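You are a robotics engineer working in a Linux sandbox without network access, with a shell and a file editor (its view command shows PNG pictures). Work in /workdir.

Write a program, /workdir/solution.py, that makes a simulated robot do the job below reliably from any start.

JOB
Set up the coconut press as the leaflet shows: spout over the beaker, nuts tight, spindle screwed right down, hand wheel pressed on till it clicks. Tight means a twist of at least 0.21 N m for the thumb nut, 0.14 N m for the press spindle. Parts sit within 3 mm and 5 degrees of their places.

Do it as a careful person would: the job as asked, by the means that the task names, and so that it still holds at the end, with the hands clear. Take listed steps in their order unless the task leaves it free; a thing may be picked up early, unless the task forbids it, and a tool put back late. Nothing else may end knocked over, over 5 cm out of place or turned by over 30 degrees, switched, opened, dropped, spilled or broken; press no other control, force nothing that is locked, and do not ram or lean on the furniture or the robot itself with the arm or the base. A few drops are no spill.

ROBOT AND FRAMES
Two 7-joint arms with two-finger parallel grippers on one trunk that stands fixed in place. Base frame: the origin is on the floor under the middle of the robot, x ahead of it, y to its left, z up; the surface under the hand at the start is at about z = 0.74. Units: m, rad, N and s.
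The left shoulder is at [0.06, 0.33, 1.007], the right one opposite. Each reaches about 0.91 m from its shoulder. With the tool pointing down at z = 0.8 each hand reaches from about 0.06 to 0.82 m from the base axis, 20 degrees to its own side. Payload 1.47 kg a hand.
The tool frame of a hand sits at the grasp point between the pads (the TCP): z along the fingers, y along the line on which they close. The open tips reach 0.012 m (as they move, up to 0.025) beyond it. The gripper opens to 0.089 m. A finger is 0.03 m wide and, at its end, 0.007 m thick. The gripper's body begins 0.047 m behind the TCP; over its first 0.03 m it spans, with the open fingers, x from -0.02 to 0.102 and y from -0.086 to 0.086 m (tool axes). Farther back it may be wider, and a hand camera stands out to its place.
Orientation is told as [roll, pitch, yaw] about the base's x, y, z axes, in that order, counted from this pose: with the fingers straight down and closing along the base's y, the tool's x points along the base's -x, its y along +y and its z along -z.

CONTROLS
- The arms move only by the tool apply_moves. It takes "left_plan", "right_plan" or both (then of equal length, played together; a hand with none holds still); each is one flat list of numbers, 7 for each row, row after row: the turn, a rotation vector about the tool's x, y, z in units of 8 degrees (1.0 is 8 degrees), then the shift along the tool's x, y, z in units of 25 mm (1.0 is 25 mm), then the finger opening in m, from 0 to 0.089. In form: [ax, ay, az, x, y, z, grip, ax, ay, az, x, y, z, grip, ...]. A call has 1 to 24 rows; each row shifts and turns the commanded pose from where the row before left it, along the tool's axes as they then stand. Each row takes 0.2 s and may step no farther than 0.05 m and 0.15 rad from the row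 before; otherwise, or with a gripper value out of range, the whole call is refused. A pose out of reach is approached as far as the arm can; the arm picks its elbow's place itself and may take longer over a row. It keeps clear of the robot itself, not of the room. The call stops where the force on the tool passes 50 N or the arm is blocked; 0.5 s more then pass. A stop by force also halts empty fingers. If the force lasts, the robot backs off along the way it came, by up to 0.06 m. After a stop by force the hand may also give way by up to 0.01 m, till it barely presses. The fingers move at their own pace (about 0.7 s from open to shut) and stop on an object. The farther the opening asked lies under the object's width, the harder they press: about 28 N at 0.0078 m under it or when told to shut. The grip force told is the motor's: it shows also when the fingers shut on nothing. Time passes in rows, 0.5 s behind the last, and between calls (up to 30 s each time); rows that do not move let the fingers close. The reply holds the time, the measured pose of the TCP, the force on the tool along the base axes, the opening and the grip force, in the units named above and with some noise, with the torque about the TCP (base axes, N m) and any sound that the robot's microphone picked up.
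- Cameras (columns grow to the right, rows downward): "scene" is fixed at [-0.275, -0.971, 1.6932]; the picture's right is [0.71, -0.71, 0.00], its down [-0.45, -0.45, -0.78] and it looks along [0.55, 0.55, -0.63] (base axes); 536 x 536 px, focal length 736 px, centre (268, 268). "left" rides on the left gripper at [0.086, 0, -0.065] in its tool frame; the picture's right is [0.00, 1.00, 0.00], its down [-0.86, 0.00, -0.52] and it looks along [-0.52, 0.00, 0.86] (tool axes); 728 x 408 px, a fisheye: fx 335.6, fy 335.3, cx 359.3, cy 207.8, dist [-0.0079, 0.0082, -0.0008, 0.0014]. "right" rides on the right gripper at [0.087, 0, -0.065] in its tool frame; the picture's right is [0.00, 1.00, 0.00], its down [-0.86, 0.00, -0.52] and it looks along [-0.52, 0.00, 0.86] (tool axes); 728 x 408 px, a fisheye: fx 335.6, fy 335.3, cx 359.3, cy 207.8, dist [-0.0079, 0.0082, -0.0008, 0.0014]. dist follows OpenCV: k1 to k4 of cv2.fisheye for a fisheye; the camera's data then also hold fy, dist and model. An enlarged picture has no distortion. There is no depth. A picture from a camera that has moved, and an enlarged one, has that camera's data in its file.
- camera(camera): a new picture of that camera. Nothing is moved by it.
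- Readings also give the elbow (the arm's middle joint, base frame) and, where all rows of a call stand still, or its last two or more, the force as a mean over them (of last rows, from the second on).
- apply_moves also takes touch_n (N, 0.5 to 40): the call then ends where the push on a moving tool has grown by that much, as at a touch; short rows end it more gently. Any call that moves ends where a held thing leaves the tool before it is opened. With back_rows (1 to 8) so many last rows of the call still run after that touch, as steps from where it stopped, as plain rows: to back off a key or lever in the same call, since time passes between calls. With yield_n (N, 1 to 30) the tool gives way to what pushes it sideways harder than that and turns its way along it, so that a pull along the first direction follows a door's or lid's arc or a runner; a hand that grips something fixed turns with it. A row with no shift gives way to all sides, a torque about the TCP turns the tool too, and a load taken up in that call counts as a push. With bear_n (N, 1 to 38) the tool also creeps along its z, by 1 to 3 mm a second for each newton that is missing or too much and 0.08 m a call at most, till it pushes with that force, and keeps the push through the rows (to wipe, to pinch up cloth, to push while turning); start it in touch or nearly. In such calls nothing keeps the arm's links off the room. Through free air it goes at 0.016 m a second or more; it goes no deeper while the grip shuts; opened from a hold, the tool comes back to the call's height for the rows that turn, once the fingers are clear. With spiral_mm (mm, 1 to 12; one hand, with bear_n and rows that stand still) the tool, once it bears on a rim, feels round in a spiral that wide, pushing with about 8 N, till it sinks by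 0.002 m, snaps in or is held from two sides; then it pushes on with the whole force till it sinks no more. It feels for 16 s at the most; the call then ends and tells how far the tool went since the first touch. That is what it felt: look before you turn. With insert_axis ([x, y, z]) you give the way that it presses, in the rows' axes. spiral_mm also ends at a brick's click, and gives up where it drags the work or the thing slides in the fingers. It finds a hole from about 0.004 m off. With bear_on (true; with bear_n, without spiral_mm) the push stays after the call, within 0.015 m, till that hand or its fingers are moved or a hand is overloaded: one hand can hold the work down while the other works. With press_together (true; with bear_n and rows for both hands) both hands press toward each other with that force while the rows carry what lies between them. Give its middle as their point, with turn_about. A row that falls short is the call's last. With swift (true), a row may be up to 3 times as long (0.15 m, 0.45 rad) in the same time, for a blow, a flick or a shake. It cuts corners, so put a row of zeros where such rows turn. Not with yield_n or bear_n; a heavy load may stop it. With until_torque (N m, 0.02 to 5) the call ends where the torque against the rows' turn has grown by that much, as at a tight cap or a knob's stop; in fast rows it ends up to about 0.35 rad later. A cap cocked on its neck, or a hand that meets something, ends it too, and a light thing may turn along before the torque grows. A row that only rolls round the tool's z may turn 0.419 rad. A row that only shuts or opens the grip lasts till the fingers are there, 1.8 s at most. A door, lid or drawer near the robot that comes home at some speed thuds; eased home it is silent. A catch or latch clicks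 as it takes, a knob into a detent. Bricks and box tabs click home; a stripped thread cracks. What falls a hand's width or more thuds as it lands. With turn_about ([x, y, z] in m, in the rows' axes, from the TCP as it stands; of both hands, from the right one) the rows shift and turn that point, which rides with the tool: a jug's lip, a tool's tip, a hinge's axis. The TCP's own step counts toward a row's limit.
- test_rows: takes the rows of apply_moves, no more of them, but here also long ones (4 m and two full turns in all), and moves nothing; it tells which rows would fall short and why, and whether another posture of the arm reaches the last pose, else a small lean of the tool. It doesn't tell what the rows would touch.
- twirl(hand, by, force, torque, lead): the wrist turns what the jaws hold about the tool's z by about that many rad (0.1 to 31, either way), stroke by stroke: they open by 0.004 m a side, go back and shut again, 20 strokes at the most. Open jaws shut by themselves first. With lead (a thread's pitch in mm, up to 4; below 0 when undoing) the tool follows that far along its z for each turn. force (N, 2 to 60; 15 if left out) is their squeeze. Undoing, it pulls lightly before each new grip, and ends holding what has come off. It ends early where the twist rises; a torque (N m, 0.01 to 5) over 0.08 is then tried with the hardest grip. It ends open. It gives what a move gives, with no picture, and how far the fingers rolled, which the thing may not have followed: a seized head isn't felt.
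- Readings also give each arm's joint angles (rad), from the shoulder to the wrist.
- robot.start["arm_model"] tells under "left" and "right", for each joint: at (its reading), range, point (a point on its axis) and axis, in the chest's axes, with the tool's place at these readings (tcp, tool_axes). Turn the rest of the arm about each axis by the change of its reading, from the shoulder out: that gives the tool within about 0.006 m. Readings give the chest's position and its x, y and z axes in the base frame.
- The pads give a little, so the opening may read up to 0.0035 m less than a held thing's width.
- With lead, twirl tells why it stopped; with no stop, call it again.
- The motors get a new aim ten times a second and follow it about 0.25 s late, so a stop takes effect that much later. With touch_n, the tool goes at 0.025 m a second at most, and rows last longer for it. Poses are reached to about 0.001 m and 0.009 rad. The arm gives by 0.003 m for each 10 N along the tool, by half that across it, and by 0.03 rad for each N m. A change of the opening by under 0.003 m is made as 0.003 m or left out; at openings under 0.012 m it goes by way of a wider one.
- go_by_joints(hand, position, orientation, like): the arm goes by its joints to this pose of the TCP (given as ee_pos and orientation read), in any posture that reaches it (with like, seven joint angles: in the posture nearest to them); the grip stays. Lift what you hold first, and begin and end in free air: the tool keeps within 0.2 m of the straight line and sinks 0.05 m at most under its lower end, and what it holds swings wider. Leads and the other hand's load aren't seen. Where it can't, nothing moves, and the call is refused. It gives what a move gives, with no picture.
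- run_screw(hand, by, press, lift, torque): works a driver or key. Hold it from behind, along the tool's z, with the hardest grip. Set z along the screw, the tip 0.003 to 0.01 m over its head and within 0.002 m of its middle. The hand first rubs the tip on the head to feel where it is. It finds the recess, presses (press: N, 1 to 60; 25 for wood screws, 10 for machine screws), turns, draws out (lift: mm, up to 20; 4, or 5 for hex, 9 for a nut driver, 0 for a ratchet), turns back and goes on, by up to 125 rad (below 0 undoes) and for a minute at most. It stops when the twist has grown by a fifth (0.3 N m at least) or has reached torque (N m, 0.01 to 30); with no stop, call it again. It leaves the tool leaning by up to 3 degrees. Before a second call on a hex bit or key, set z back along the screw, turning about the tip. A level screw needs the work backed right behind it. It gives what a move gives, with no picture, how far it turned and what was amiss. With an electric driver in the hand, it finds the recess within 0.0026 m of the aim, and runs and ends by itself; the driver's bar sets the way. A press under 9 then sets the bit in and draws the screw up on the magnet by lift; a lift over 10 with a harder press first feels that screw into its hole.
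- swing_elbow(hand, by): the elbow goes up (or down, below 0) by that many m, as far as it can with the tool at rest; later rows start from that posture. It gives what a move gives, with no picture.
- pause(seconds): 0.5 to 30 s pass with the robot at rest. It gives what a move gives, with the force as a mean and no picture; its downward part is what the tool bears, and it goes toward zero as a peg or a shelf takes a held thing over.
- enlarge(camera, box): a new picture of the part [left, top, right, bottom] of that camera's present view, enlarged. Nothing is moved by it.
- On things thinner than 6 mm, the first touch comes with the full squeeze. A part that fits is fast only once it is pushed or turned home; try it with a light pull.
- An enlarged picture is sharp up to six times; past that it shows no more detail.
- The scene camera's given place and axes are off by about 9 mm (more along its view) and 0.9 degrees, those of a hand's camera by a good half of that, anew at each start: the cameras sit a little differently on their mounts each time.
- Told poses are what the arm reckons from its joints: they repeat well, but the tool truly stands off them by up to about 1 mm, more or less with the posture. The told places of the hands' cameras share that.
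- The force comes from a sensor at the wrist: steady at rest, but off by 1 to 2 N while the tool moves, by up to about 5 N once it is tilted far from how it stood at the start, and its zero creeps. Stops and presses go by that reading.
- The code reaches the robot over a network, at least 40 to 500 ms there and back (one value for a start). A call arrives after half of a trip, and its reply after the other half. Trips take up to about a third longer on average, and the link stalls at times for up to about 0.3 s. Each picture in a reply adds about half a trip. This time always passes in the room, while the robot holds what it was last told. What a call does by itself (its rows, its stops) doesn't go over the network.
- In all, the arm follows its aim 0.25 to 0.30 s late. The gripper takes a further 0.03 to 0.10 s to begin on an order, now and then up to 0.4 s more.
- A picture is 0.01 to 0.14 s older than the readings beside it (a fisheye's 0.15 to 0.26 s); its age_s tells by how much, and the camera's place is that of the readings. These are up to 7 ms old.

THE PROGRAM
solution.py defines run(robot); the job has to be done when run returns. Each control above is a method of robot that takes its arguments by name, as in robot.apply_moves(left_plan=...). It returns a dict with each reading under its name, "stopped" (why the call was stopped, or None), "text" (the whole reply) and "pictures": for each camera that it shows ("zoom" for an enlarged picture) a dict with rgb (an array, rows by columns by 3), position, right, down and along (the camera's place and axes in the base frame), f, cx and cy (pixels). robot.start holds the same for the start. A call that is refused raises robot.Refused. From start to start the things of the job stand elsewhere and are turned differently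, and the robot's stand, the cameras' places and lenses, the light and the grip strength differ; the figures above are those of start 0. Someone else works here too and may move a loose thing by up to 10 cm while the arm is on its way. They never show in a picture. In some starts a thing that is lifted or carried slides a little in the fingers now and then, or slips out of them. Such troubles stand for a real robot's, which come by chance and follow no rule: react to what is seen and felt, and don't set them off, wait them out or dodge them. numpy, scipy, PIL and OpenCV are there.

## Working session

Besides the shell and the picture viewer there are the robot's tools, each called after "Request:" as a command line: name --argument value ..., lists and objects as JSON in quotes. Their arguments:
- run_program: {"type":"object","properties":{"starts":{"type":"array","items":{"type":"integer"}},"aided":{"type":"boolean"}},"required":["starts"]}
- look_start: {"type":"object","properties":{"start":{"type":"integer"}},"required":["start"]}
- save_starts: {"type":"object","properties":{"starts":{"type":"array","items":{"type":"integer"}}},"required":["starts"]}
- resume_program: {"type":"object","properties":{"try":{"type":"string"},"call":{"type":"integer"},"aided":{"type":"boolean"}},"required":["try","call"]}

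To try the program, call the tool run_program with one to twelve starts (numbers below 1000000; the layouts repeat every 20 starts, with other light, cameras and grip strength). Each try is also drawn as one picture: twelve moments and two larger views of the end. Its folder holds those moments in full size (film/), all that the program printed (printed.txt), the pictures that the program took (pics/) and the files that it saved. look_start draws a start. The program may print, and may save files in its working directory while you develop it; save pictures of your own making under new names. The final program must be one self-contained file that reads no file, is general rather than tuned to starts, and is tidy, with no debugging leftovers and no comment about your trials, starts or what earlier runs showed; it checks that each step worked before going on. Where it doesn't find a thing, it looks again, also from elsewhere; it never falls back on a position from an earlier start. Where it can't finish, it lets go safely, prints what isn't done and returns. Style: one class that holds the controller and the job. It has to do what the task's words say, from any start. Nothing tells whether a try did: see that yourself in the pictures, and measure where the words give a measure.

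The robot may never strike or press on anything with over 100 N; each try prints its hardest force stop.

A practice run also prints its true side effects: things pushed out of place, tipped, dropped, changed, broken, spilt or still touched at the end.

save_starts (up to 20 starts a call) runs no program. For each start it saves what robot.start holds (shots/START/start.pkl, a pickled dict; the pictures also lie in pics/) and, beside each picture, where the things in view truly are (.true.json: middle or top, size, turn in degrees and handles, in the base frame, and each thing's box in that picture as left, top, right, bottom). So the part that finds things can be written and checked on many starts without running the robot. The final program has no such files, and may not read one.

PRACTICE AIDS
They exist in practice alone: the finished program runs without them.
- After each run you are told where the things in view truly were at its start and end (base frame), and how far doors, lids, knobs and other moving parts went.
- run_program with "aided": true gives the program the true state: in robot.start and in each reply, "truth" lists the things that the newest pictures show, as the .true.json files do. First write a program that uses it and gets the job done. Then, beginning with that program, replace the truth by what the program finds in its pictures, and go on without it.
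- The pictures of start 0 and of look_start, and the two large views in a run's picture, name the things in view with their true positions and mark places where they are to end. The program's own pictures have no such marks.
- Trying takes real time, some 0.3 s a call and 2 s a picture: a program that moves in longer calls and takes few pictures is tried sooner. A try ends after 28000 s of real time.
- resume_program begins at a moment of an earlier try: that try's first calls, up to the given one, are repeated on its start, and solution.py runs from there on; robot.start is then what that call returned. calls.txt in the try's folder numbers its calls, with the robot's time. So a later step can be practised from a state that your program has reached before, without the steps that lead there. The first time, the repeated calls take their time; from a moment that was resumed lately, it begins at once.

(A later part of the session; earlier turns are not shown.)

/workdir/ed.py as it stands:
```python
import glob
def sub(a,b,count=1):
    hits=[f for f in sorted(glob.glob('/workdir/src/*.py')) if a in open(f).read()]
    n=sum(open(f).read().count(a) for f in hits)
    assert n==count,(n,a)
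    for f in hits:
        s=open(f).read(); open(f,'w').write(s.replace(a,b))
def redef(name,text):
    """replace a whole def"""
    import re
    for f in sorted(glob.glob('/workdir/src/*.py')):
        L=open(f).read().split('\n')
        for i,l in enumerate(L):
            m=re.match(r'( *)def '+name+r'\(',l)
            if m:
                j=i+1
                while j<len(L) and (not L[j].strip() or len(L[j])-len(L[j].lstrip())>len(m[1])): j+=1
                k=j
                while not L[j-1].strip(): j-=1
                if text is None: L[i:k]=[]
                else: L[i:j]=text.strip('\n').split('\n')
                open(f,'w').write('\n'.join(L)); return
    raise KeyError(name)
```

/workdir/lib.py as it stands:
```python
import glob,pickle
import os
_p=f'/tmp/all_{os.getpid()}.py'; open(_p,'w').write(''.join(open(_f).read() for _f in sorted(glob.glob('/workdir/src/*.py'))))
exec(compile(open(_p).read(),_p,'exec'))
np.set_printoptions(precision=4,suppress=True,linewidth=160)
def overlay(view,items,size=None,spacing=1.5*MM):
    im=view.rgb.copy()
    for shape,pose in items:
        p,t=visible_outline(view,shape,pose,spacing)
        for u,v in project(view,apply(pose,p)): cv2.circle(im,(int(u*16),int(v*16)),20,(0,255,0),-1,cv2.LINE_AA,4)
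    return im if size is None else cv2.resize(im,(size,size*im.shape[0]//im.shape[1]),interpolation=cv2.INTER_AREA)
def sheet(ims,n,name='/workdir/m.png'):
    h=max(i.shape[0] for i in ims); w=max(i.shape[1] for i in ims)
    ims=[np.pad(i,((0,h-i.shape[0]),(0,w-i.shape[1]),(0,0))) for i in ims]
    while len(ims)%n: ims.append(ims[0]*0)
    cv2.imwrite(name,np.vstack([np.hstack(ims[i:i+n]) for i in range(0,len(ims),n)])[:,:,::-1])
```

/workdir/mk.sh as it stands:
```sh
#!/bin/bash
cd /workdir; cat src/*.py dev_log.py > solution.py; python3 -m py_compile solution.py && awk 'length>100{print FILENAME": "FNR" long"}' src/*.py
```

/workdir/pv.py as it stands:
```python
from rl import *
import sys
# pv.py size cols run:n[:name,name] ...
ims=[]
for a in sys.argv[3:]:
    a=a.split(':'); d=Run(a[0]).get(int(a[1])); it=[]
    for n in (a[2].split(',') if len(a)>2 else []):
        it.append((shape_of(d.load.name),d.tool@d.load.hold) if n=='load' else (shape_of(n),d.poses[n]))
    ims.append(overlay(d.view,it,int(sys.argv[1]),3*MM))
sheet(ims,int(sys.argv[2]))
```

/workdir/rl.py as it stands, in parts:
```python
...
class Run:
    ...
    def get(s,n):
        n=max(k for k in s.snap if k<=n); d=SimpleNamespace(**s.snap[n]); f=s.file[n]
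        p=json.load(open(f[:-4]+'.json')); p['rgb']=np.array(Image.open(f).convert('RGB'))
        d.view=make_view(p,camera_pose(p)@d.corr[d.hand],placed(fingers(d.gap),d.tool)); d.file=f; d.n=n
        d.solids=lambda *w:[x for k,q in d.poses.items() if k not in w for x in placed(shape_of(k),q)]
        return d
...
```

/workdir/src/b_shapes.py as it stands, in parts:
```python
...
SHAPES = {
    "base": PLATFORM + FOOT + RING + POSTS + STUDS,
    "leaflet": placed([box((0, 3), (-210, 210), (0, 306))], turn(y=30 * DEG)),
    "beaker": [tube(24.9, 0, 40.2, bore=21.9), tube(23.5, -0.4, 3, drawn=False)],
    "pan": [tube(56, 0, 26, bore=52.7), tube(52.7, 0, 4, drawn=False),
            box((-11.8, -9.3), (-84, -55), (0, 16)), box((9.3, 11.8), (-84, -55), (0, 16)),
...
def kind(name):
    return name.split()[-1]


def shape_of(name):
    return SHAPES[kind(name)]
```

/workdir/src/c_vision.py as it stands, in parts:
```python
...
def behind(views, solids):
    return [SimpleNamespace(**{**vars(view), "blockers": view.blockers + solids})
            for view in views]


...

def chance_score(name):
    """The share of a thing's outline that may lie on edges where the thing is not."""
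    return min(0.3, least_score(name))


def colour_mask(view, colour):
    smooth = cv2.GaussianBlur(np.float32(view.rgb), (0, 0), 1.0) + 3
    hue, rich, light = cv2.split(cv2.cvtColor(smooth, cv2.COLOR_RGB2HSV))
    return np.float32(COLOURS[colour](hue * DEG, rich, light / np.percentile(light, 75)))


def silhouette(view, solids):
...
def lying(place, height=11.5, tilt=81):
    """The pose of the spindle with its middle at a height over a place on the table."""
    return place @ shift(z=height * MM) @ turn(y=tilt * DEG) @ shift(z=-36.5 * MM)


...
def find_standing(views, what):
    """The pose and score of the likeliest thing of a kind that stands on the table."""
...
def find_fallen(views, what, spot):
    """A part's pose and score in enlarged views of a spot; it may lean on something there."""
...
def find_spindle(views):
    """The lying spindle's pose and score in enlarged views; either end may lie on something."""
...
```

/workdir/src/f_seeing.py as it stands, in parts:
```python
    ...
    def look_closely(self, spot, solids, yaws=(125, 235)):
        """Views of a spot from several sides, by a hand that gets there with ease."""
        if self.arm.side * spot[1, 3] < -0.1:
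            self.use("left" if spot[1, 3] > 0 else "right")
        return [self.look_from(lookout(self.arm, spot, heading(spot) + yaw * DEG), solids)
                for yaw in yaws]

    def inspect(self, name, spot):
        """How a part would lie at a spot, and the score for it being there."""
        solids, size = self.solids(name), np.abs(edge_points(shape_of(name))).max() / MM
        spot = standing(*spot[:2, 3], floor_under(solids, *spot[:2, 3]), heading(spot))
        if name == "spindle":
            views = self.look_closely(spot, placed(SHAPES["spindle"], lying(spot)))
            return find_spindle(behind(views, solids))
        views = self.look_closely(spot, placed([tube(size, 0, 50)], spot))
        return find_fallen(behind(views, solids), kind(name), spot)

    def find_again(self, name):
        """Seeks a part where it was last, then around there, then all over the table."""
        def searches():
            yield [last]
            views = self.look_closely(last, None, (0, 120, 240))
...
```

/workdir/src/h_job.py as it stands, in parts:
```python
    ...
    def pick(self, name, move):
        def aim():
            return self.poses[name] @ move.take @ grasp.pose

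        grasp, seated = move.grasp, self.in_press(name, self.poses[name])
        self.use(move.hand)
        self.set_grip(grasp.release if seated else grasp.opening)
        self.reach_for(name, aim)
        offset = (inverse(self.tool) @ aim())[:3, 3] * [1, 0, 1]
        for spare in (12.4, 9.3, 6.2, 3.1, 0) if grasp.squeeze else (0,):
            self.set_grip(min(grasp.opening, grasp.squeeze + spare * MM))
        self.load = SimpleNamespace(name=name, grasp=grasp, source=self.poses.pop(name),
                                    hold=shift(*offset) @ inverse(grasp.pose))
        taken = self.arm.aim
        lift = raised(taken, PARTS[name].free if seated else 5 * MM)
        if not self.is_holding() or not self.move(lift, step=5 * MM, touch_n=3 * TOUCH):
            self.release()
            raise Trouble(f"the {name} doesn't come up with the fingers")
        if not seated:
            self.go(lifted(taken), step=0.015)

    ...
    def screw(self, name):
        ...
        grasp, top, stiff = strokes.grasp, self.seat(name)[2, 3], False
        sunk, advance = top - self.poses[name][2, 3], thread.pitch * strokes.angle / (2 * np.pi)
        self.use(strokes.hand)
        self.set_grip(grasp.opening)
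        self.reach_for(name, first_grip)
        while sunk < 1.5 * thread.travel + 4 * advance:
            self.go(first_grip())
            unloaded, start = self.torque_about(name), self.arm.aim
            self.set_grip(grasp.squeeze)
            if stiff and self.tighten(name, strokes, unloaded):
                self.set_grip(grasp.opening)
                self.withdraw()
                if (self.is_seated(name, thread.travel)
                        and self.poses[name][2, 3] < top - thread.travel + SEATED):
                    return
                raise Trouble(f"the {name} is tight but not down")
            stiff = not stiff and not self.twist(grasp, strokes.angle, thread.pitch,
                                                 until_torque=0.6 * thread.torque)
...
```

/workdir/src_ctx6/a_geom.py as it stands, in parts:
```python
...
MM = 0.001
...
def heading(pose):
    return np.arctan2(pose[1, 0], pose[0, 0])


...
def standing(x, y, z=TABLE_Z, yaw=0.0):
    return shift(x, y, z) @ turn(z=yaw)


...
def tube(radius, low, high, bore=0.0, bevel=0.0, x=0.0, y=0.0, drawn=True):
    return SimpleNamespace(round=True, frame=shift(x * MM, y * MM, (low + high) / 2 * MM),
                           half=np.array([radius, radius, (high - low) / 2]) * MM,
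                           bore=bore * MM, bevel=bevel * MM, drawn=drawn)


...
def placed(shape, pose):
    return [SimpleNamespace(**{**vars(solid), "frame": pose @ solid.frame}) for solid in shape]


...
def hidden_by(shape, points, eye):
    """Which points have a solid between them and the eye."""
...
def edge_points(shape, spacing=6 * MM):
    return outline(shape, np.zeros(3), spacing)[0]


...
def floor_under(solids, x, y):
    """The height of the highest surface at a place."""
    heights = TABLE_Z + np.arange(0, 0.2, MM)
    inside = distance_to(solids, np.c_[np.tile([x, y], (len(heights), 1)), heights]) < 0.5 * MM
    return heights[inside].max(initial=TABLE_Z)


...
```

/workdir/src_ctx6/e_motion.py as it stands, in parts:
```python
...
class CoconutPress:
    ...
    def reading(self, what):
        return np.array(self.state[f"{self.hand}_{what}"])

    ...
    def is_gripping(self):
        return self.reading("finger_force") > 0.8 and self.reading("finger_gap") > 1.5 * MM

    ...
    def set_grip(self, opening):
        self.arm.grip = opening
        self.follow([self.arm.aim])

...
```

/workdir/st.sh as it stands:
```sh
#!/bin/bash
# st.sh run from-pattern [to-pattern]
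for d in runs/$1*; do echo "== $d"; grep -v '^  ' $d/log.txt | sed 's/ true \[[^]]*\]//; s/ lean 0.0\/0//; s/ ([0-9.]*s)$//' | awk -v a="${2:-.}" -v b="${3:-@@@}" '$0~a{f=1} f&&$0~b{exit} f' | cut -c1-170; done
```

```bash
cd /workdir && cat runs/03[1-3]*/log.txt | grep -o " g [0-9.]* 0\.[0-9]*" | awk '{c[$3]++} END{for(k in c) print k,c[k]}' | sort | tr '\n' ';'; cat > e1.py <<'E'
from ed import *
sub('''        for spare in (12.4, 9.3, 6.2, 3.1, 0) if grasp.squeeze else (0,):
            self.set_grip(min(grasp.opening, grasp.squeeze + spare * MM))
''','''        self.set_grip(grasp.squeeze)
''')
sub('self.reading("finger_force") > 0.8','self.reading("finger_force") > 0.55')
E
python3 e1.py; echo; ./st.sh 033_start119 "place spindle" "screw spindle"; ./st.sh 033_start110 "place second" "screw second"; ./st.sh 033_start111 "place bar" "place first"; grep -h weak runs/033*/log.txt
```

```text
0.0 4565;0.1 4487;0.2 555;0.3 16;0.4 5;0.5 1;0.6 2;0.8 2;
== runs/033_start119
#405 t786/1528 > place spindle
#405 t786/1528 > find_again spindle
#415 < inspect 0.27 at [ 529.6 -163.7] tilt 81 err [-0.7  0.1 -0.5] lean 81.0/81
#436 < inspect 0.26 at [ 522. -168.] tilt 81 err [-0.5 -0.1 -0.5] lean 81.0/81
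#444 < inspect 0.05 at [ 492. -351.] tilt 81 err [ -29.7 -198.4   -0.5] lean 81.0/81
#444 < plan spindle right grasp 4 cost 3.55 take 15 give -30 RELAY [ 396.  -248.9  745.8]81
#450 < measure spindle 0.36 err [-0.5  0.3 -0.5] lean 81.0/81
#453 < measure spindle 0.28 err [-0.1  0.4 -0.5] lean 81.0/81
#461 t914/1734 > find_again spindle
#470 < inspect 0.20 at [ 396.  -279.9] tilt 81 err [-1.1  0.2 -0.5] lean 81.0/81
#491 < inspect 0.25 at [ 396. -285.] tilt 81 err [-0.5  0.3 -0.5] lean 81.0/81
#500 < inspect 0.26 at [ 840. -108.] tilt 74 err [355.9 162.1   4. ] lean 74.0/81
#500 !! plan the spindle lies where no hand can take it
#500 !! place the spindle lies where no hand can take it
#500 t984/1838 > free_hand 
#504 t1010/1868 > look_around spindle
#532 < look_around err [-1.3  0.3  0. ] yaw 0.0
#532 t1047/1919 > place spindle
#532 t1047/1919 > find_again spindle
#545 < inspect 0.05 at [ 747.3 -122. ] tilt 74 err [247.2 194.2   4. ] lean 74.0/81
#566 < inspect 0.22 at [ 411. -273.] tilt 81 err [-0.1 -0.  -0.5] lean 81.0/81
#575 < inspect 0.22 at [ 393. -300.] tilt 81 err [-0.9  0.3 -0.5] lean 81.0/81
#614 < inspect 0.26 at [ 393. -285.] tilt 81 err [-0.5  0.3 -0.5] lean 81.0/81
#626 < inspect 0.03 at [270. 285.] tilt 81 err [-192.9  553.3   -0.5] lean 81.0/81
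#626 < plan spindle right grasp 0 cost 0.86 take 0 give -60 
#634 < measure spindle 0.35 err [ 0.1  1.6 -0.5] lean 81.0/81
#637 < measure spindle 0.33 err [-0.1  1.4 -0.5] lean 81.0/81
#645 < measure_hold spindle 0.32 slid [-0.2  0.1  0.2] [ 0.   0.  -0.2] err [-0.9  1.9 -0.2] lean 0.2/0
#645 < measure bar 0.82 err [-1.5  2.4 -0. ]
#648 < measure_hold spindle 0.30 slid [-0.1  0.5 -0.2] [ 0.   0.  -0.2] err [-1.3  1.3  0.6] lean 0.2/0
#648 < measure bar 0.81 err [-1.7  2.6  0.2]
#650 < sink 0.8
#654 < is_seated spindle True off [-0.   0.2  0. ] ['0.34 z176.2 l0.0', '0.40 z177.2 l1.5'] err [-1.8  2.8 -0.3]
== runs/033_start110
#339 t730/1333 > place second nut
#339 < plan second nut right grasp 2 cost 1.41 take 0 give -15 
#347 < measure second nut 0.76 err [0.9 0.3 0. ]
#350 !! measure the second nut is not where it was
#350 !! place the second nut is not where it was
#350 t758/1376 > free_hand 
#354 t769/1389 > look_around second nut
#383 < look_around err [0.3 1.6 0. ] yaw 0.0
#383 t810/1443 > place second nut
#383 t810/1443 > find_again second nut
#395 < inspect 0.00 at [ 371.9 -303.7] tilt 90 err [11.8 62.4  6.1] lean 90.0/0
#418 < inspect 0.75 at [ 357.3 -376. ] tilt 0 err [1.2 0.7 0. ]
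#418 < plan second nut right grasp 2 cost 1.32 take -15 give -15 
#423 < measure second nut 0.71 err [1.  0.2 0. ]
#426 < measure second nut 0.67 err [0.8 0.4 0. ]
#434 < measure_hold second nut 0.66 slid [-0.7  0.4  0.4] [-0.  -0.   0.1] err [-0.6  0.7  0.2] lean 0.2/0
#434 < measure base 0.73 err [-0.3  0.6  0. ] yaw -0.1
#437 < measure_hold second nut 0.68 slid [-0.7  0.4  0.5] [-0.  -0.   0.1] err [-0.7  0.9  0.1] lean 0.2/0
#437 < measure base 0.76 err [-0.4  0.7  0. ] yaw -0.2
#440 < sink 0.6
#444 < is_seated second nut True off [-0.5  0.3  0. ] ['0.73 z185.3 l0.0', '0.71 z185.8 l1.0'] err [-0.6  1.2  0.3]
== runs/033_start111
#209 t434/767 > place bar
#209 < plan bar right grasp 12 cost 4.22 take 180 give 0 
#214 < measure bar 0.87 err [-0.4 -0.   0.5]
#215 !! place the fingers didn't get around the bar
#215 t457/810 > free_hand 
#219 t469/825 > look_around bar
#248 < look_around err [ 0.2 -0.6  0. ] yaw 0.5
#248 t511/888 > place bar
#248 t511/888 > find_again bar
#259 < inspect 0.54 at [ 576.6 -146. ] tilt 0 err [13.6 -0.5  0.5]
#259 < plan bar right grasp 12 cost 5.92 take 0 give 0 
#264 < measure bar 0.57 err [ 6.3 -0.2  0.5]
#267 < measure bar 0.56 err [6.5 0.  0.5]
#275 < measure_hold bar 0.75 slid [-5.9 -0.1  0.9] [-0.  -0.2  0.3] err [-0.2  0.2  0.4] lean 0.4/0
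#275 < measure base 0.58 err [-0.6  0.6  0. ] yaw -0.3
#278 < measure_hold bar 0.76 slid [-5.8  0.   1.4] [-0.  -0.3  0.3] err [-0.4 -0.3  0.1] lean 0.3/0
#278 < measure base 0.61 err [-0.5  0.8  0. ] yaw -0.3
#280 < sink -0.4
#284 < is_seated bar True off [ 0.5 -0.2  0. ] ['0.77 z162.0 l0.0', '0.78 z162.2 l0.5'] err [ 0.2 -0.4  0.5]
weak pan 0.4
weak holder 0.44
weak pan 0.4
weak pan 0.38
weak pan 0.39
weak beaker 0.41
weak pan 0.4
weak pan 0.4
weak pan 0.39
weak pan 0.44
weak pan 0.43
weak pan 0.42
weak cake 0.41
```

```bash
cd /workdir && python3 pv.py 400 3 033_start119:412 033_start119:415 033_start119:466 033_start119:470 033_start119:496:leaflet 033_start119:500:leaflet; for r in runs/03[13]*; do echo -n "${r:5}: "; awk '/find_again spindle/{f=1} /plan spindle/{f=0} f&&/< inspect/{e=$0; sub(/.*err \[/,"",e); sub(/\].*/,"",e); split(e,a," "); printf "%s%s ", $4, (a[1]*a[1]+a[2]*a[2]>36?"F":"")}' $r/log.txt; echo; done
```

```text
031_start12: 0.34 0.26 0.29 0.16F 
031_start14: 0.32 0.22 0.27 0.07F 
031_start18: 0.29 0.31 0.27 0.34 0.23 0.26 0.06F 
031_start22: 0.28 0.28 0.02F 0.26 0.28 0.06F 
031_start23: 0.26 0.28 0.04F 
031_start25: 0.20 0.19 0.08F 0.20 0.00 
031_start29: 0.24 0.27 0.02F 
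031_start34: 0.28 0.26 0.06F 0.28 0.29 0.08F 
031_start4: 0.36 0.29 0.27 0.00 0.29 0.25 0.00 
031_start6: 0.31 0.24 0.27 0.00 
031_start8: 
033_start100: 0.29 0.18 0.03F 0.23 0.27 0.07F 
033_start101: 0.28 0.29 0.08F 
033_start102: 0.27 0.24 0.00F 
033_start107: 0.32 
033_start109: 0.24 0.24 0.00 
033_start110: 0.29 0.29 0.00 
033_start111: 0.19 0.17 0.03F 0.22 0.02F 
033_start113: 0.32 0.31 
033_start115: 0.31 0.28 0.10F 0.23 0.27 0.01F 
033_start119: 0.27 0.26 0.05F 0.20 0.25 0.26F 0.05F 0.22 0.22 0.26 0.03F 
```

View /workdir/m.png

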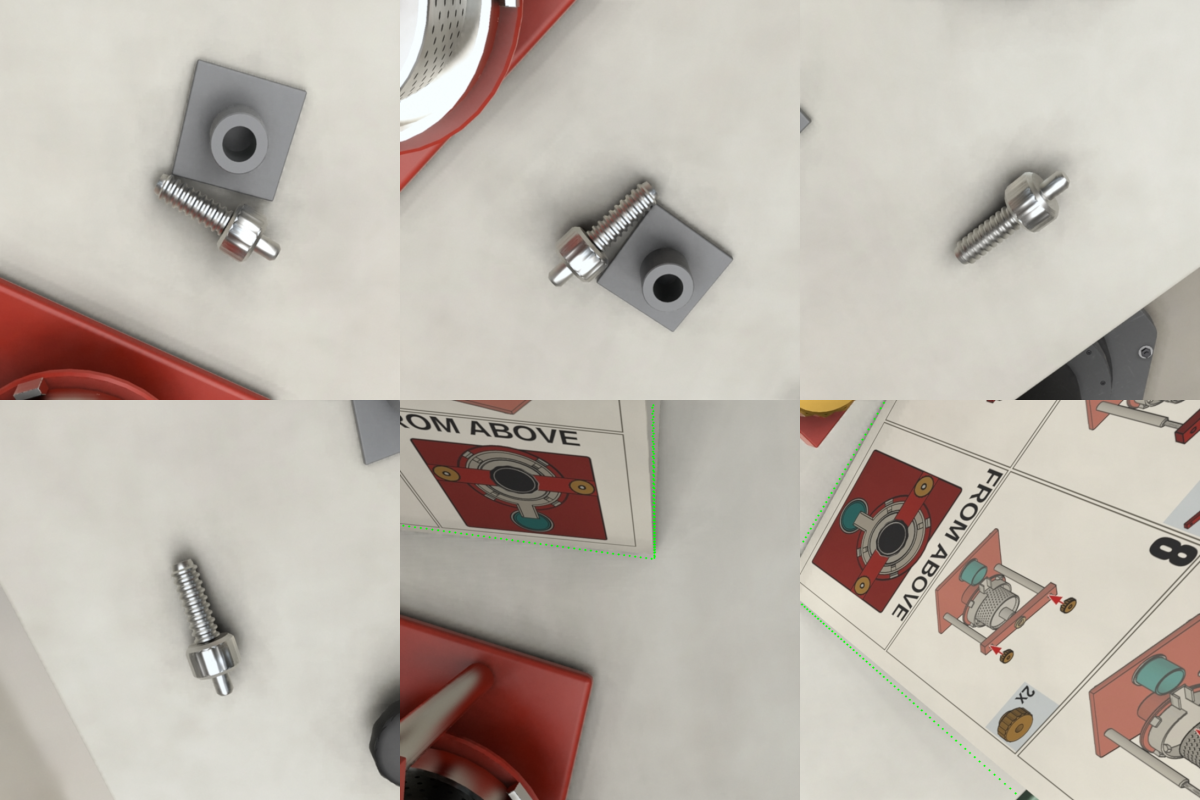

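```bash
cd /workdir && cat > e1.py <<'E'
from ed import *
redef('chance_score','''
def chance_score(name):
    """The share of a thing's outline that may lie on edges where the thing is not."""
    return {"bar": 0.36, "pan": 0.26, "spindle": 0.125}.get(name, 0.3)


def exposure(views, shape):
    """How far a fit can be trusted, from 0 to 1: less where over half of the shape is hidden."""
    hidden = [hidden_by(view.blockers, edge_points(shape), view.pose[:3, 3]) for view in views]
    return min(1, 2 - 2 * np.mean(hidden))
''')
redef('inspect','''
    def inspect(self, name, spot):
        """How a part would lie at a spot, and the score for it being there."""
        solids, shape = self.solids(name), shape_of(name)
        spot = standing(*spot[:2, 3], floor_under(solids, *spot[:2, 3]), heading(spot))
        if name == "spindle":
            views = behind(self.look_closely(spot, placed(shape, lying(spot))), solids)
            pose, score = find_spindle(views)
        else:
            around = placed([tube(np.abs(edge_points(shape)).max() / MM, 0, 50)], spot)
            views = behind(self.look_closely(spot, around), solids)
            pose, score = find_fallen(views, kind(name), spot)
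        return pose, score and score * exposure(views, placed(shape, pose))
''')
E
python3 e1.py; ./mk.sh; cat > t3.py <<'E'
from rl import *
r=Run('033_start119')
for a,b in ((412,415),(466,470),(496,500)):
    ds=[r.get(a),r.get(b)]; v=behind([d.view for d in ds],ds[0].solids('spindle')); p,s=find_spindle(v); print(s,exposure(v,placed(SHAPES['spindle'],p)))
for f in sorted(glob.glob('runs/033*'))+sorted(glob.glob('runs/032*')):
    if not os.path.exists(f+'/snap.pkl'): continue
    r=Run(f[5:]); ks=sorted(r.snap); last=r.get(ks[15]); V=[]
    for k in ks[:6]:
        d=r.get(k); d.view.pose=d.view.pose@last.corr[d.hand]; V.append(d.view)
    S=[x for k in ('base','leaflet') for x in placed(SHAPES[k],last.poses[k])]
    print(f[9:],round(find_standing(behind(V,S),'bar')[1],2),end='; ',flush=True)
E
python3 t3.py
```

```text
0.2660489319858347 1
0.1968513774549576 1
0.2583379042221309 0.12195121951219523
start100 0.69; start101 0.73; start102 0.62; start107 0.61; start109 0.58; start110 0.61; start111 0.63; start113 0.76; start115 0.69; start119 0.59; start40 0.69; start42 0.59; start43 0.61; start45 0.53; start46 0.59; start47 0.64; start49 0.58; start50 0.6; start51 0.69; start53 0.72; 
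```

Request:
run_program --starts '[123,124,125,126,128,132,134,136,137,138,129,157]' --aided true

```text
start 123: the program ran to its end; ended at 1381 s after 592 calls; force stops 0; side effects: none; picture: runs/036_start123/film.png
truly, at the start (base frame, m): coconut press base middle [0.598, -0.03, 0.838], turned -180.0 degrees; milk beaker middle [0.378, 0.148, 0.76], turned 92.0 degrees; spout pan middle [0.568, 0.196, 0.753], turned 98.0 degrees; press basket middle [0.672, 0.443, 0.771], turned 109.0 degrees; grated coconut cake middle [0.525, 0.357, 0.768], turned -80.0 degrees; pressing plate middle [0.417, 0.015, 0.759], turned -124.0 degrees; cross bar middle [0.75, -0.375, 0.75], turned -147.0 degrees; thumb nut middle [0.463, -0.363, 0.748], turned 110.0 degrees; thumb nut middle [0.524, -0.458, 0.748], turned -48.0 degrees; press spindle middle [0.572, -0.182, 0.752], turned 16.0 degrees; hand wheel middle [0.368, -0.182, 0.756], turned -41.0 degrees; spindle holder middle [0.525, -0.26, 0.755], turned -90.0 degrees
truly, at the end (base frame, m): coconut press base middle [0.598, -0.03, 0.838], turned -180.0 degrees; milk beaker middle [0.597, 0.033, 0.775], turned 33.0 degrees; spout pan middle [0.598, -0.048, 0.819], turned -179.0 degrees; press basket middle [0.598, -0.061, 0.841], turned 110.0 degrees; grated coconut cake middle [0.599, -0.062, 0.834], turned -105.0 degrees; pressing plate middle [0.599, -0.061, 0.877], turned -120.0 degrees; cross bar middle [0.597, -0.061, 0.912], turned 180.0 degrees; thumb nut middle [0.516, -0.062, 0.926], turned 126.0 degrees; thumb nut middle [0.68, -0.061, 0.926], turned -136.0 degrees; press spindle middle [0.597, -0.061, 0.933], turned 81.0 degrees; hand wheel middle [0.597, -0.061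, 0.973], turned -42.0 degrees; coconut dish middle [0.525, 0.357, 0.745], turned -80.0 degrees; spindle holder middle [0.525, -0.26, 0.755], turned -90.0 degrees
Trouble with the pan: the pan is not where it was.
The press is set up.

start 124: the program ran to its end; ended at 1251 s after 552 calls; force stops 0; side effects: none; picture: runs/036_start124/film.png
truly, at the start (base frame, m): coconut press base middle [0.509, -0.066, 0.838], turned 79.0 degrees; milk beaker middle [0.369, 0.141, 0.76], turned -9.0 degrees; spout pan middle [0.558, 0.164, 0.753], turned -110.0 degrees; press basket middle [0.551, 0.345, 0.771], turned 91.0 degrees; grated coconut cake middle [0.367, 0.275, 0.768], turned -100.0 degrees; pressing plate middle [0.335, 0.023, 0.759], turned 7.0 degrees; cross bar middle [0.745, -0.332, 0.75], turned 19.0 degrees; thumb nut middle [0.409, -0.293, 0.748], turned -152.0 degrees; thumb nut middle [0.334, -0.459, 0.748], turned -55.0 degrees; press spindle middle [0.569, -0.345, 0.752], turned -15.0 degrees; hand wheel middle [0.463, -0.476, 0.756], turned 26.0 degrees; coconut dish middle [0.367, 0.275, 0.745], turned -100.0 degrees; leaflet middle [0.787, 0.028, 0.873], turned -87.0 degrees; spindle holder middle [0.475, -0.26, 0.755], turned -90.0 degrees
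truly, at the end (base frame, m): coconut press base middle [0.509, -0.066, 0.838], turned 79.0 degrees; milk beaker middle [0.57, -0.078, 0.775], turned -80.0 degrees; spout pan middle [0.492, -0.063, 0.819], turned 80.0 degrees; press basket middle [0.478, -0.061, 0.841], turned 67.0 degrees; pressing plate middle [0.477, -0.061, 0.877], turned -3.0 degrees; cross bar middle [0.478, -0.061, 0.912], turned 80.0 degrees; thumb nut middle [0.463, -0.141, 0.926], turned -145.0 degrees; thumb nut middle [0.493, 0.02, 0.926], turned -50.0 degrees; press spindle middle [0.478, -0.061, 0.933], turned -95.0 degrees; hand wheel middle [0.478, -0.061, 0.973], turned 76.0 degrees; coconut dish middle [0.367, 0.276, 0.745], turned -100.0 degrees; spindle holder middle [0.475, -0.26, 0.755], turned -90.0 degrees
The press is set up.

start 125: the program ran to its end; ended at 1364 s after 643 calls; force stops 0; side effects: none; picture: runs/036_start125/film.png
truly, at the start (base frame, m): coconut press base middle [0.55, 0.128, 0.838], turned 56.0 degrees; milk beaker middle [0.364, 0.026, 0.76], turned -134.0 degrees; spout pan middle [0.649, 0.346, 0.753], turned -88.0 degrees; press basket middle [0.677, 0.534, 0.771], turned 118.0 degrees; grated coconut cake middle [0.41, 0.448, 0.768], turned -63.0 degrees; pressing plate middle [0.392, -0.083, 0.759], turned -169.0 degrees; cross bar middle [0.729, -0.223, 0.75], turned -169.0 degrees; thumb nut middle [0.357, -0.186, 0.748], turned 175.0 degrees; thumb nut middle [0.435, -0.336, 0.748], turned -158.0 degrees; press spindle middle [0.595, -0.095, 0.752], turned 100.0 degrees; hand wheel middle [0.555, -0.309, 0.756], turned 38.0 degrees; spindle holder middle [0.525, -0.11, 0.755], turned -90.0 degrees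; coconut dish middle [0.41, 0.448, 0.745], turned -63.0 degrees
truly, at the end (base frame, m): coconut press base middle [0.55, 0.128, 0.838], turned 56.0 degrees; milk beaker middle [0.602, 0.093, 0.775], turned -122.0 degrees; spout pan middle [0.537, 0.137, 0.819], turned 57.0 degrees; press basket middle [0.525, 0.145, 0.841], turned -169.0 degrees; pressing plate middle [0.526, 0.145, 0.877], turned -68.0 degrees; cross bar middle [0.524, 0.145, 0.912], turned -123.0 degrees; thumb nut middle [0.569, 0.214, 0.926], turned -158.0 degrees; thumb nut middle [0.479, 0.077, 0.926], turned 174.0 degrees; press spindle middle [0.524, 0.145, 0.933], turned -54.0 degrees; hand wheel middle [0.524, 0.145, 0.973], turned -55.0 degrees; coconut dish middle [0.41, 0.449, 0.745], turned -63.0 degrees
Trouble with the plate: stopped in row 10 (left hand): the held thing left the tool; the commanded pose is now the measured one.
The press is set up.

start 126: the program ran to its end; ended at 1242 s after 675 calls; force stops 0; side effects: none; picture: runs/036_start126/film.png
truly, at the start (base frame, m): coconut press base middle [0.542, -0.057, 0.838], turned -98.0 degrees; milk beaker middle [0.487, 0.14, 0.76], turned 157.0 degrees; spout pan middle [0.636, 0.142, 0.753], turned 103.0 degrees; press basket middle [0.602, 0.29, 0.771], turned 62.0 degrees; grated coconut cake middle [0.449, 0.288, 0.768], turned -102.0 degrees; pressing plate middle [0.367, -0.134, 0.759], turned -166.0 degrees; cross bar middle [0.664, -0.331, 0.75], turned -86.0 degrees; thumb nut middle [0.436, -0.329, 0.748], turned 152.0 degrees; thumb nut middle [0.403, -0.425, 0.748], turned 113.0 degrees; press spindle middle [0.497, -0.179, 0.752], turned 176.0 degrees; hand wheel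 middle [0.568, -0.364, 0.756], turned 91.0 degrees; spindle holder middle [0.525, -0.26, 0.755], turned -90.0 degrees; coconut dish middle [0.449, 0.288, 0.745], turned -102.0 degrees
truly, at the end (base frame, m): coconut press base middle [0.542, -0.057, 0.838], turned -98.0 degrees; milk beaker middle [0.479, -0.047, 0.775], turned 180.0 degrees; spout pan middle [0.558, -0.06, 0.819], turned -98.0 degrees; press basket middle [0.574, -0.062, 0.841], turned -81.0 degrees; pressing plate middle [0.574, -0.061, 0.877], turned -179.0 degrees; cross bar middle [0.573, -0.061, 0.912], turned 82.0 degrees; thumb nut middle [0.584, 0.02, 0.926], turned -94.0 degrees; thumb nut middle [0.561, -0.142, 0.926], turned 136.0 degrees; press spindle middle [0.474, -0.127, 0.792], turned -67.0 degrees; hand wheel middle [0.568, -0.364, 0.756], turned 91.0 degrees; coconut dish middle [0.449, 0.289, 0.745], turned -102.0 degrees; spindle holder middle [0.525, -0.26, 0.755], turned -90.0 degrees
Trouble with the spindle: stopped in row 19 (right hand): the held thing left the tool; the commanded pose is now the measured one.
Stopped: the spindle is nowhere to be seen. Not done: spindle, wheel.

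start 128: the program ran to its end; ended at 1054 s after 533 calls; force stops 0; side effects: none; picture: runs/036_start128/film.png
truly, at the start (base frame, m): coconut press base middle [0.481, -0.046, 0.838], turned -88.0 degrees; milk beaker middle [0.348, 0.127, 0.76], turned 135.0 degrees; spout pan middle [0.558, 0.181, 0.753], turned -89.0 degrees; press basket middle [0.546, 0.384, 0.771], turned -147.0 degrees; grated coconut cake middle [0.355, 0.322, 0.768], turned -97.0 degrees; pressing plate middle [0.324, -0.251, 0.759], turned -117.0 degrees; cross bar middle [0.564, -0.285, 0.75], turned -97.0 degrees; thumb nut middle [0.341, -0.431, 0.748], turned 44.0 degrees; thumb nut middle [0.292, -0.509, 0.748], turned -68.0 degrees; press spindle middle [0.419, -0.32, 0.752], turned -113.0 degrees; hand wheel middle [0.452, -0.461, 0.756], turned 175.0 degrees; leaflet middle [0.79, -0.024, 0.873], turned -85.0 degrees; spindle holder middle [0.475, -0.26, 0.755], turned -90.0 degrees; green sample pot middle [0.505, -0.94, 0.762], turned -90.0 degrees
truly, at the end (base frame, m): coconut press base middle [0.481, -0.046, 0.838], turned -88.0 degrees; milk beaker middle [0.419, -0.048, 0.775], turned 77.0 degrees; spout pan middle [0.498, -0.045, 0.819], turned -88.0 degrees; press basket middle [0.514, -0.044, 0.841], turned -161.0 degrees; grated coconut cake middle [0.515, -0.044, 0.834], turned -143.0 degrees; pressing plate middle [0.513, -0.043, 0.877], turned -87.0 degrees; cross bar middle [0.513, -0.045, 0.912], turned -88.0 degrees; thumb nut middle [0.515, -0.127, 0.926], turned 56.0 degrees; thumb nut middle [0.51, 0.037, 0.926], turned -62.0 degrees; press spindle middle [0.513, -0.045, 0.933], turned 142.0 degrees; hand wheel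 middle [0.513, -0.045, 0.973], turned -138.0 degrees; coconut dish middle [0.355, 0.322, 0.745], turned -97.0 degrees; spindle holder middle [0.475, -0.26, 0.755], turned -90.0 degrees
The press is set up.

start 132: the program ran to its end; ended at 1088 s after 561 calls; force stops 0; side effects: none; picture: runs/036_start132/film.png
truly, at the start (base frame, m): coconut press base middle [0.457, 0.026, 0.838], turned -10.0 degrees; milk beaker middle [0.399, 0.264, 0.76], turned 97.0 degrees; spout pan middle [0.558, 0.294, 0.753], turned -117.0 degrees; press basket middle [0.561, 0.47, 0.771], turned 47.0 degrees; grated coconut cake middle [0.376, 0.42, 0.768], turned -91.0 degrees; pressing plate middle [0.352, -0.176, 0.759], turned -90.0 degrees; cross bar middle [0.608, -0.293, 0.75], turned -63.0 degrees; thumb nut middle [0.365, -0.293, 0.748], turned 86.0 degrees; thumb nut middle [0.366, -0.4, 0.748], turned -33.0 degrees; press spindle middle [0.493, -0.171, 0.756], turned -70.0 degrees; hand wheel middle [0.499, -0.281, 0.756], turned -98.0 degrees; spindle holder middle [0.507, -0.146, 0.755], turned -84.0 degrees; coconut dish middle [0.376, 0.42, 0.745], turned -91.0 degrees; leaflet middle [0.792, 0.085, 0.873], turned -98.0 degrees
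truly, at the end (base frame, m): coconut press base middle [0.457, 0.026, 0.838], turned -10.0 degrees; milk beaker middle [0.446, -0.036, 0.775], turned 11.0 degrees; spout pan middle [0.461, 0.043, 0.819], turned -11.0 degrees; press basket middle [0.464, 0.058, 0.841], turned -39.0 degrees; grated coconut cake middle [0.464, 0.058, 0.834], turned -158.0 degrees; pressing plate middle [0.464, 0.058, 0.877], turned -86.0 degrees; cross bar middle [0.463, 0.058, 0.912], turned -10.0 degrees; thumb nut middle [0.382, 0.072, 0.926], turned 122.0 degrees; thumb nut middle [0.544, 0.043, 0.926], turned -88.0 degrees; press spindle middle [0.463, 0.058, 0.933], turned -5.0 degrees; hand wheel middle [0.463, 0.058, 0.973], turned -50.0 degrees; coconut dish middle [0.376, 0.42, 0.745], turned -91.0 degrees
The press is set up.

start 134: the program ran to its end; ended at 1157 s after 554 calls; force stops 0; side effects: none; picture: runs/036_start134/film.png
truly, at the start (base frame, m): coconut press base middle [0.478, 0.042, 0.838], turned 44.0 degrees; milk beaker middle [0.333, 0.256, 0.76], turned -179.0 degrees; spout pan middle [0.501, 0.278, 0.753], turned -93.0 degrees; press basket middle [0.619, 0.477, 0.771], turned 83.0 degrees; grated coconut cake middle [0.4, 0.45, 0.768], turned -66.0 degrees; pressing plate middle [0.334, -0.451, 0.759], turned -9.0 degrees; cross bar middle [0.637, -0.306, 0.75], turned 134.0 degrees; thumb nut middle [0.377, -0.213, 0.748], turned 144.0 degrees; thumb nut middle [0.36, -0.294, 0.748], turned -116.0 degrees; press spindle middle [0.493, -0.287, 0.752], turned 1.0 degrees; hand wheel middle [0.432, -0.358, 0.756], turned -155.0 degrees; spindle holder middle [0.475, -0.16, 0.755], turned -90.0 degrees; coconut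 dish middle [0.4, 0.45, 0.745], turned -66.0 degrees; leaflet middle [0.792, 0.032, 0.873], turned -78.0 degrees
truly, at the end (base frame, m): coconut press base middle [0.478, 0.042, 0.838], turned 44.0 degrees; milk beaker middle [0.523, -0.003, 0.775], turned 136.0 degrees; spout pan middle [0.466, 0.055, 0.819], turned 45.0 degrees; press basket middle [0.456, 0.066, 0.841], turned 53.0 degrees; pressing plate middle [0.456, 0.066, 0.877], turned 21.0 degrees; cross bar middle [0.456, 0.064, 0.912], turned -135.0 degrees; thumb nut middle [0.398, 0.007, 0.926], turned 147.0 degrees; thumb nut middle [0.515, 0.122, 0.926], turned 154.0 degrees; press spindle middle [0.456, 0.064, 0.933], turned -134.0 degrees; hand wheel middle [0.456, 0.064, 0.973], turned -111.0 degrees; coconut dish middle [0.4, 0.45, 0.745], turned -66.0 degrees
The press is set up.

start 136: the program ran to its end; ended at 1728 s after 723 calls; force stops 0; side effects: none; picture: runs/036_start136/film.png
truly, at the start (base frame, m): coconut press base middle [0.599, 0.025, 0.838], turned -27.0 degrees; milk beaker middle [0.411, 0.14, 0.76], turned -97.0 degrees; spout pan middle [0.669, 0.246, 0.753], turned 180.0 degrees; press basket middle [0.713, 0.447, 0.771], turned 3.0 degrees; grated coconut cake middle [0.531, 0.254, 0.768], turned -84.0 degrees; pressing plate middle [0.403, -0.139, 0.759], turned -84.0 degrees; cross bar middle [0.776, -0.303, 0.75], turned -132.0 degrees; thumb nut middle [0.432, -0.319, 0.748], turned 79.0 degrees; thumb nut middle [0.519, -0.439, 0.748], turned 127.0 degrees; press spindle middle [0.619, -0.14, 0.752], turned 153.0 degrees; hand wheel middle [0.505, -0.299, 0.756], turned 38.0 degrees; coconut dish middle [0.531, 0.254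, 0.745], turned -84.0 degrees; spindle holder middle [0.575, -0.21, 0.755], turned -90.0 degrees
truly, at the end (base frame, m): coconut press base middle [0.599, 0.025, 0.838], turned -27.0 degrees; milk beaker middle [0.57, -0.031, 0.775], turned -92.0 degrees; spout pan middle [0.607, 0.039, 0.819], turned -27.0 degrees; press basket middle [0.614, 0.053, 0.841], turned -82.0 degrees; grated coconut cake middle [0.614, 0.052, 0.834], turned -141.0 degrees; pressing plate middle [0.614, 0.053, 0.877], turned -14.0 degrees; cross bar middle [0.613, 0.052, 0.912], turned 153.0 degrees; thumb nut middle [0.54, 0.09, 0.926], turned -21.0 degrees; thumb nut middle [0.686, 0.016, 0.926], turned 11.0 degrees; press spindle middle [0.613, 0.052, 0.933], turned -64.0 degrees; hand wheel middle [0.613, 0.052, 0.973], turned -169.0 degrees
Trouble with the plate: the plate is not where it was.
The press is set up.

start 137: the program ran to its end; ended at 1284 s after 625 calls; force stops 0; side effects: none; picture: runs/036_start137/film.png
truly, at the start (base frame, m): coconut press base middle [0.491, -0.024, 0.838], turned -3.0 degrees; milk beaker middle [0.263, 0.104, 0.76], turned 144.0 degrees; spout pan middle [0.502, 0.186, 0.753], turned -95.0 degrees; press basket middle [0.567, 0.38, 0.771], turned -155.0 degrees; grated coconut cake middle [0.298, 0.243, 0.768], turned -93.0 degrees; pressing plate middle [0.257, -0.027, 0.759], turned -79.0 degrees; cross bar middle [0.571, -0.257, 0.75], turned 163.0 degrees; thumb nut middle [0.259, -0.382, 0.748], turned -45.0 degrees; thumb nut middle [0.427, -0.534, 0.748], turned 93.0 degrees; press spindle middle [0.393, -0.264, 0.753], turned 66.0 degrees; hand wheel middle [0.528, -0.433, 0.756], turned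 139.0 degrees; spindle holder middle [0.418, -0.303, 0.755], turned -101.0 degrees; coconut dish middle [0.298, 0.243, 0.745], turned -93.0 degrees; leaflet middle [0.751, 0.033, 0.873], turned -86.0 degrees
truly, at the end (base frame, m): coconut press base middle [0.491, -0.024, 0.838], turned -3.0 degrees; milk beaker middle [0.488, -0.086, 0.775], turned 171.0 degrees; spout pan middle [0.492, -0.007, 0.819], turned -3.0 degrees; press basket middle [0.494, 0.008, 0.841], turned -96.0 degrees; grated coconut cake middle [0.496, 0.008, 0.834], turned -125.0 degrees; pressing plate middle [0.494, 0.008, 0.877], turned -65.0 degrees; cross bar middle [0.492, 0.007, 0.912], turned 177.0 degrees; thumb nut middle [0.575, 0.003, 0.926], turned -98.0 degrees; thumb nut middle [0.411, 0.011, 0.926], turned 153.0 degrees; press spindle middle [0.492, 0.007, 0.933], turned -18.0 degrees; hand wheel middle [0.492, 0.007, 0.973], turned -164.0 degrees; spindle holder middle [0.418, -0.303, 0.755], turned -101.0 degrees; coconut dish middle [0.298, 0.242, 0.745], turned -93.0 degrees
Trouble with the cake: the cake doesn't come up with the fingers.
The press is set up.

start 138: the simulator could not run this start; take another

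start 129: the program ran to its end; ended at 1315 s after 688 calls; force stops 0; side effects: none; picture: runs/036_start129/film.png
truly, at the start (base frame, m): coconut press base middle [0.406, 0.087, 0.838], turned 87.0 degrees; milk beaker middle [0.366, 0.258, 0.76], turned -14.0 degrees; spout pan middle [0.584, 0.323, 0.753], turned -98.0 degrees; press basket middle [0.757, 0.391, 0.771], turned 138.0 degrees; grated coconut cake middle [0.435, 0.491, 0.768], turned -63.0 degrees; pressing plate middle [0.597, 0.084, 0.759], turned 141.0 degrees; cross bar middle [0.582, -0.282, 0.75], turned -81.0 degrees; thumb nut middle [0.465, -0.176, 0.748], turned -109.0 degrees; thumb nut middle [0.369, -0.253, 0.748], turned 151.0 degrees; press spindle middle [0.386, -0.095, 0.752], turned 107.0 degrees; hand wheel middle [0.474, -0.312, 0.756], turned -149.0 degrees; coconut dish middle [0.435, 0.491, 0.745], turned -63.0 degrees; spindle holder middle [0.525, -0.11, 0.755], turned -90.0 degrees; leaflet middle [0.83, 0.02, 0.873], turned -96.0 degrees
truly, at the end (base frame, m): coconut press base middle [0.405, 0.087, 0.838], turned 87.0 degrees; milk beaker middle [0.469, 0.084, 0.775], turned -62.0 degrees; spout pan middle [0.388, 0.087, 0.819], turned 87.0 degrees; press basket middle [0.374, 0.088, 0.841], turned 75.0 degrees; pressing plate middle [0.374, 0.088, 0.877], turned 122.0 degrees; cross bar middle [0.373, 0.088, 0.912], turned 87.0 degrees; thumb nut middle [0.37, 0.007, 0.926], turned -96.0 degrees; thumb nut middle [0.378, 0.171, 0.926], turned 164.0 degrees; press spindle middle [0.373, 0.088, 0.933], turned -47.0 degrees; hand wheel middle [0.373, 0.088, 0.973], turned -92.0 degrees; coconut dish middle [0.435, 0.49, 0.745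], turned -63.0 degrees
Trouble with the pan: the pan is not where it was.
Trouble with the cake: the cake doesn't come up with the fingers.
The press is set up.

start 157: the program ran to its end; ended at 1238 s after 569 calls; force stops 0; side effects: none; picture: runs/036_start157/film.png
truly, at the start (base frame, m): coconut press base middle [0.491, -0.024, 0.838], turned -3.0 degrees; milk beaker middle [0.263, 0.104, 0.76], turned 144.0 degrees; spout pan middle [0.502, 0.186, 0.753], turned -95.0 degrees; press basket middle [0.567, 0.38, 0.771], turned -155.0 degrees; grated coconut cake middle [0.298, 0.243, 0.768], turned -93.0 degrees; pressing plate middle [0.257, -0.027, 0.759], turned -79.0 degrees; cross bar middle [0.571, -0.257, 0.75], turned 163.0 degrees; thumb nut middle [0.259, -0.382, 0.748], turned -45.0 degrees; thumb nut middle [0.427, -0.534, 0.748], turned 93.0 degrees; press spindle middle [0.393, -0.264, 0.753], turned 66.0 degrees; hand wheel middle [0.528, -0.433, 0.756], turned 139.0 degrees; spindle holder middle [0.418, -0.303, 0.755], turned -101.0 degrees; coconut dish middle [0.298, 0.243, 0.745], turned -93.0 degrees; leaflet middle [0.751, 0.032, 0.873], turned -86.0 degrees
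truly, at the end (base frame, m): coconut press base middle [0.491, -0.024, 0.838], turned -3.0 degrees; milk beaker middle [0.488, -0.086, 0.775], turned 171.0 degrees; spout pan middle [0.492, -0.007, 0.819], turned -3.0 degrees; press basket middle [0.494, 0.008, 0.841], turned -97.0 degrees; grated coconut cake middle [0.494, 0.008, 0.834], turned -125.0 degrees; pressing plate middle [0.494, 0.009, 0.877], turned -65.0 degrees; cross bar middle [0.493, 0.007, 0.912], turned 177.0 degrees; thumb nut middle [0.411, 0.012, 0.926], turned -1.0 degrees; thumb nut middle [0.575, 0.003, 0.926], turned 136.0 degrees; press spindle middle [0.493, 0.007, 0.933], turned -15.0 degrees; hand wheel middle [0.493, 0.007, 0.973], turned -164.0 degrees; spindle holder middle [0.418, -0.303, 0.755], turned -101.0 degrees; coconut dish middle [0.298, 0.243, 0.745], turned -93.0 degrees
The press is set up.
```

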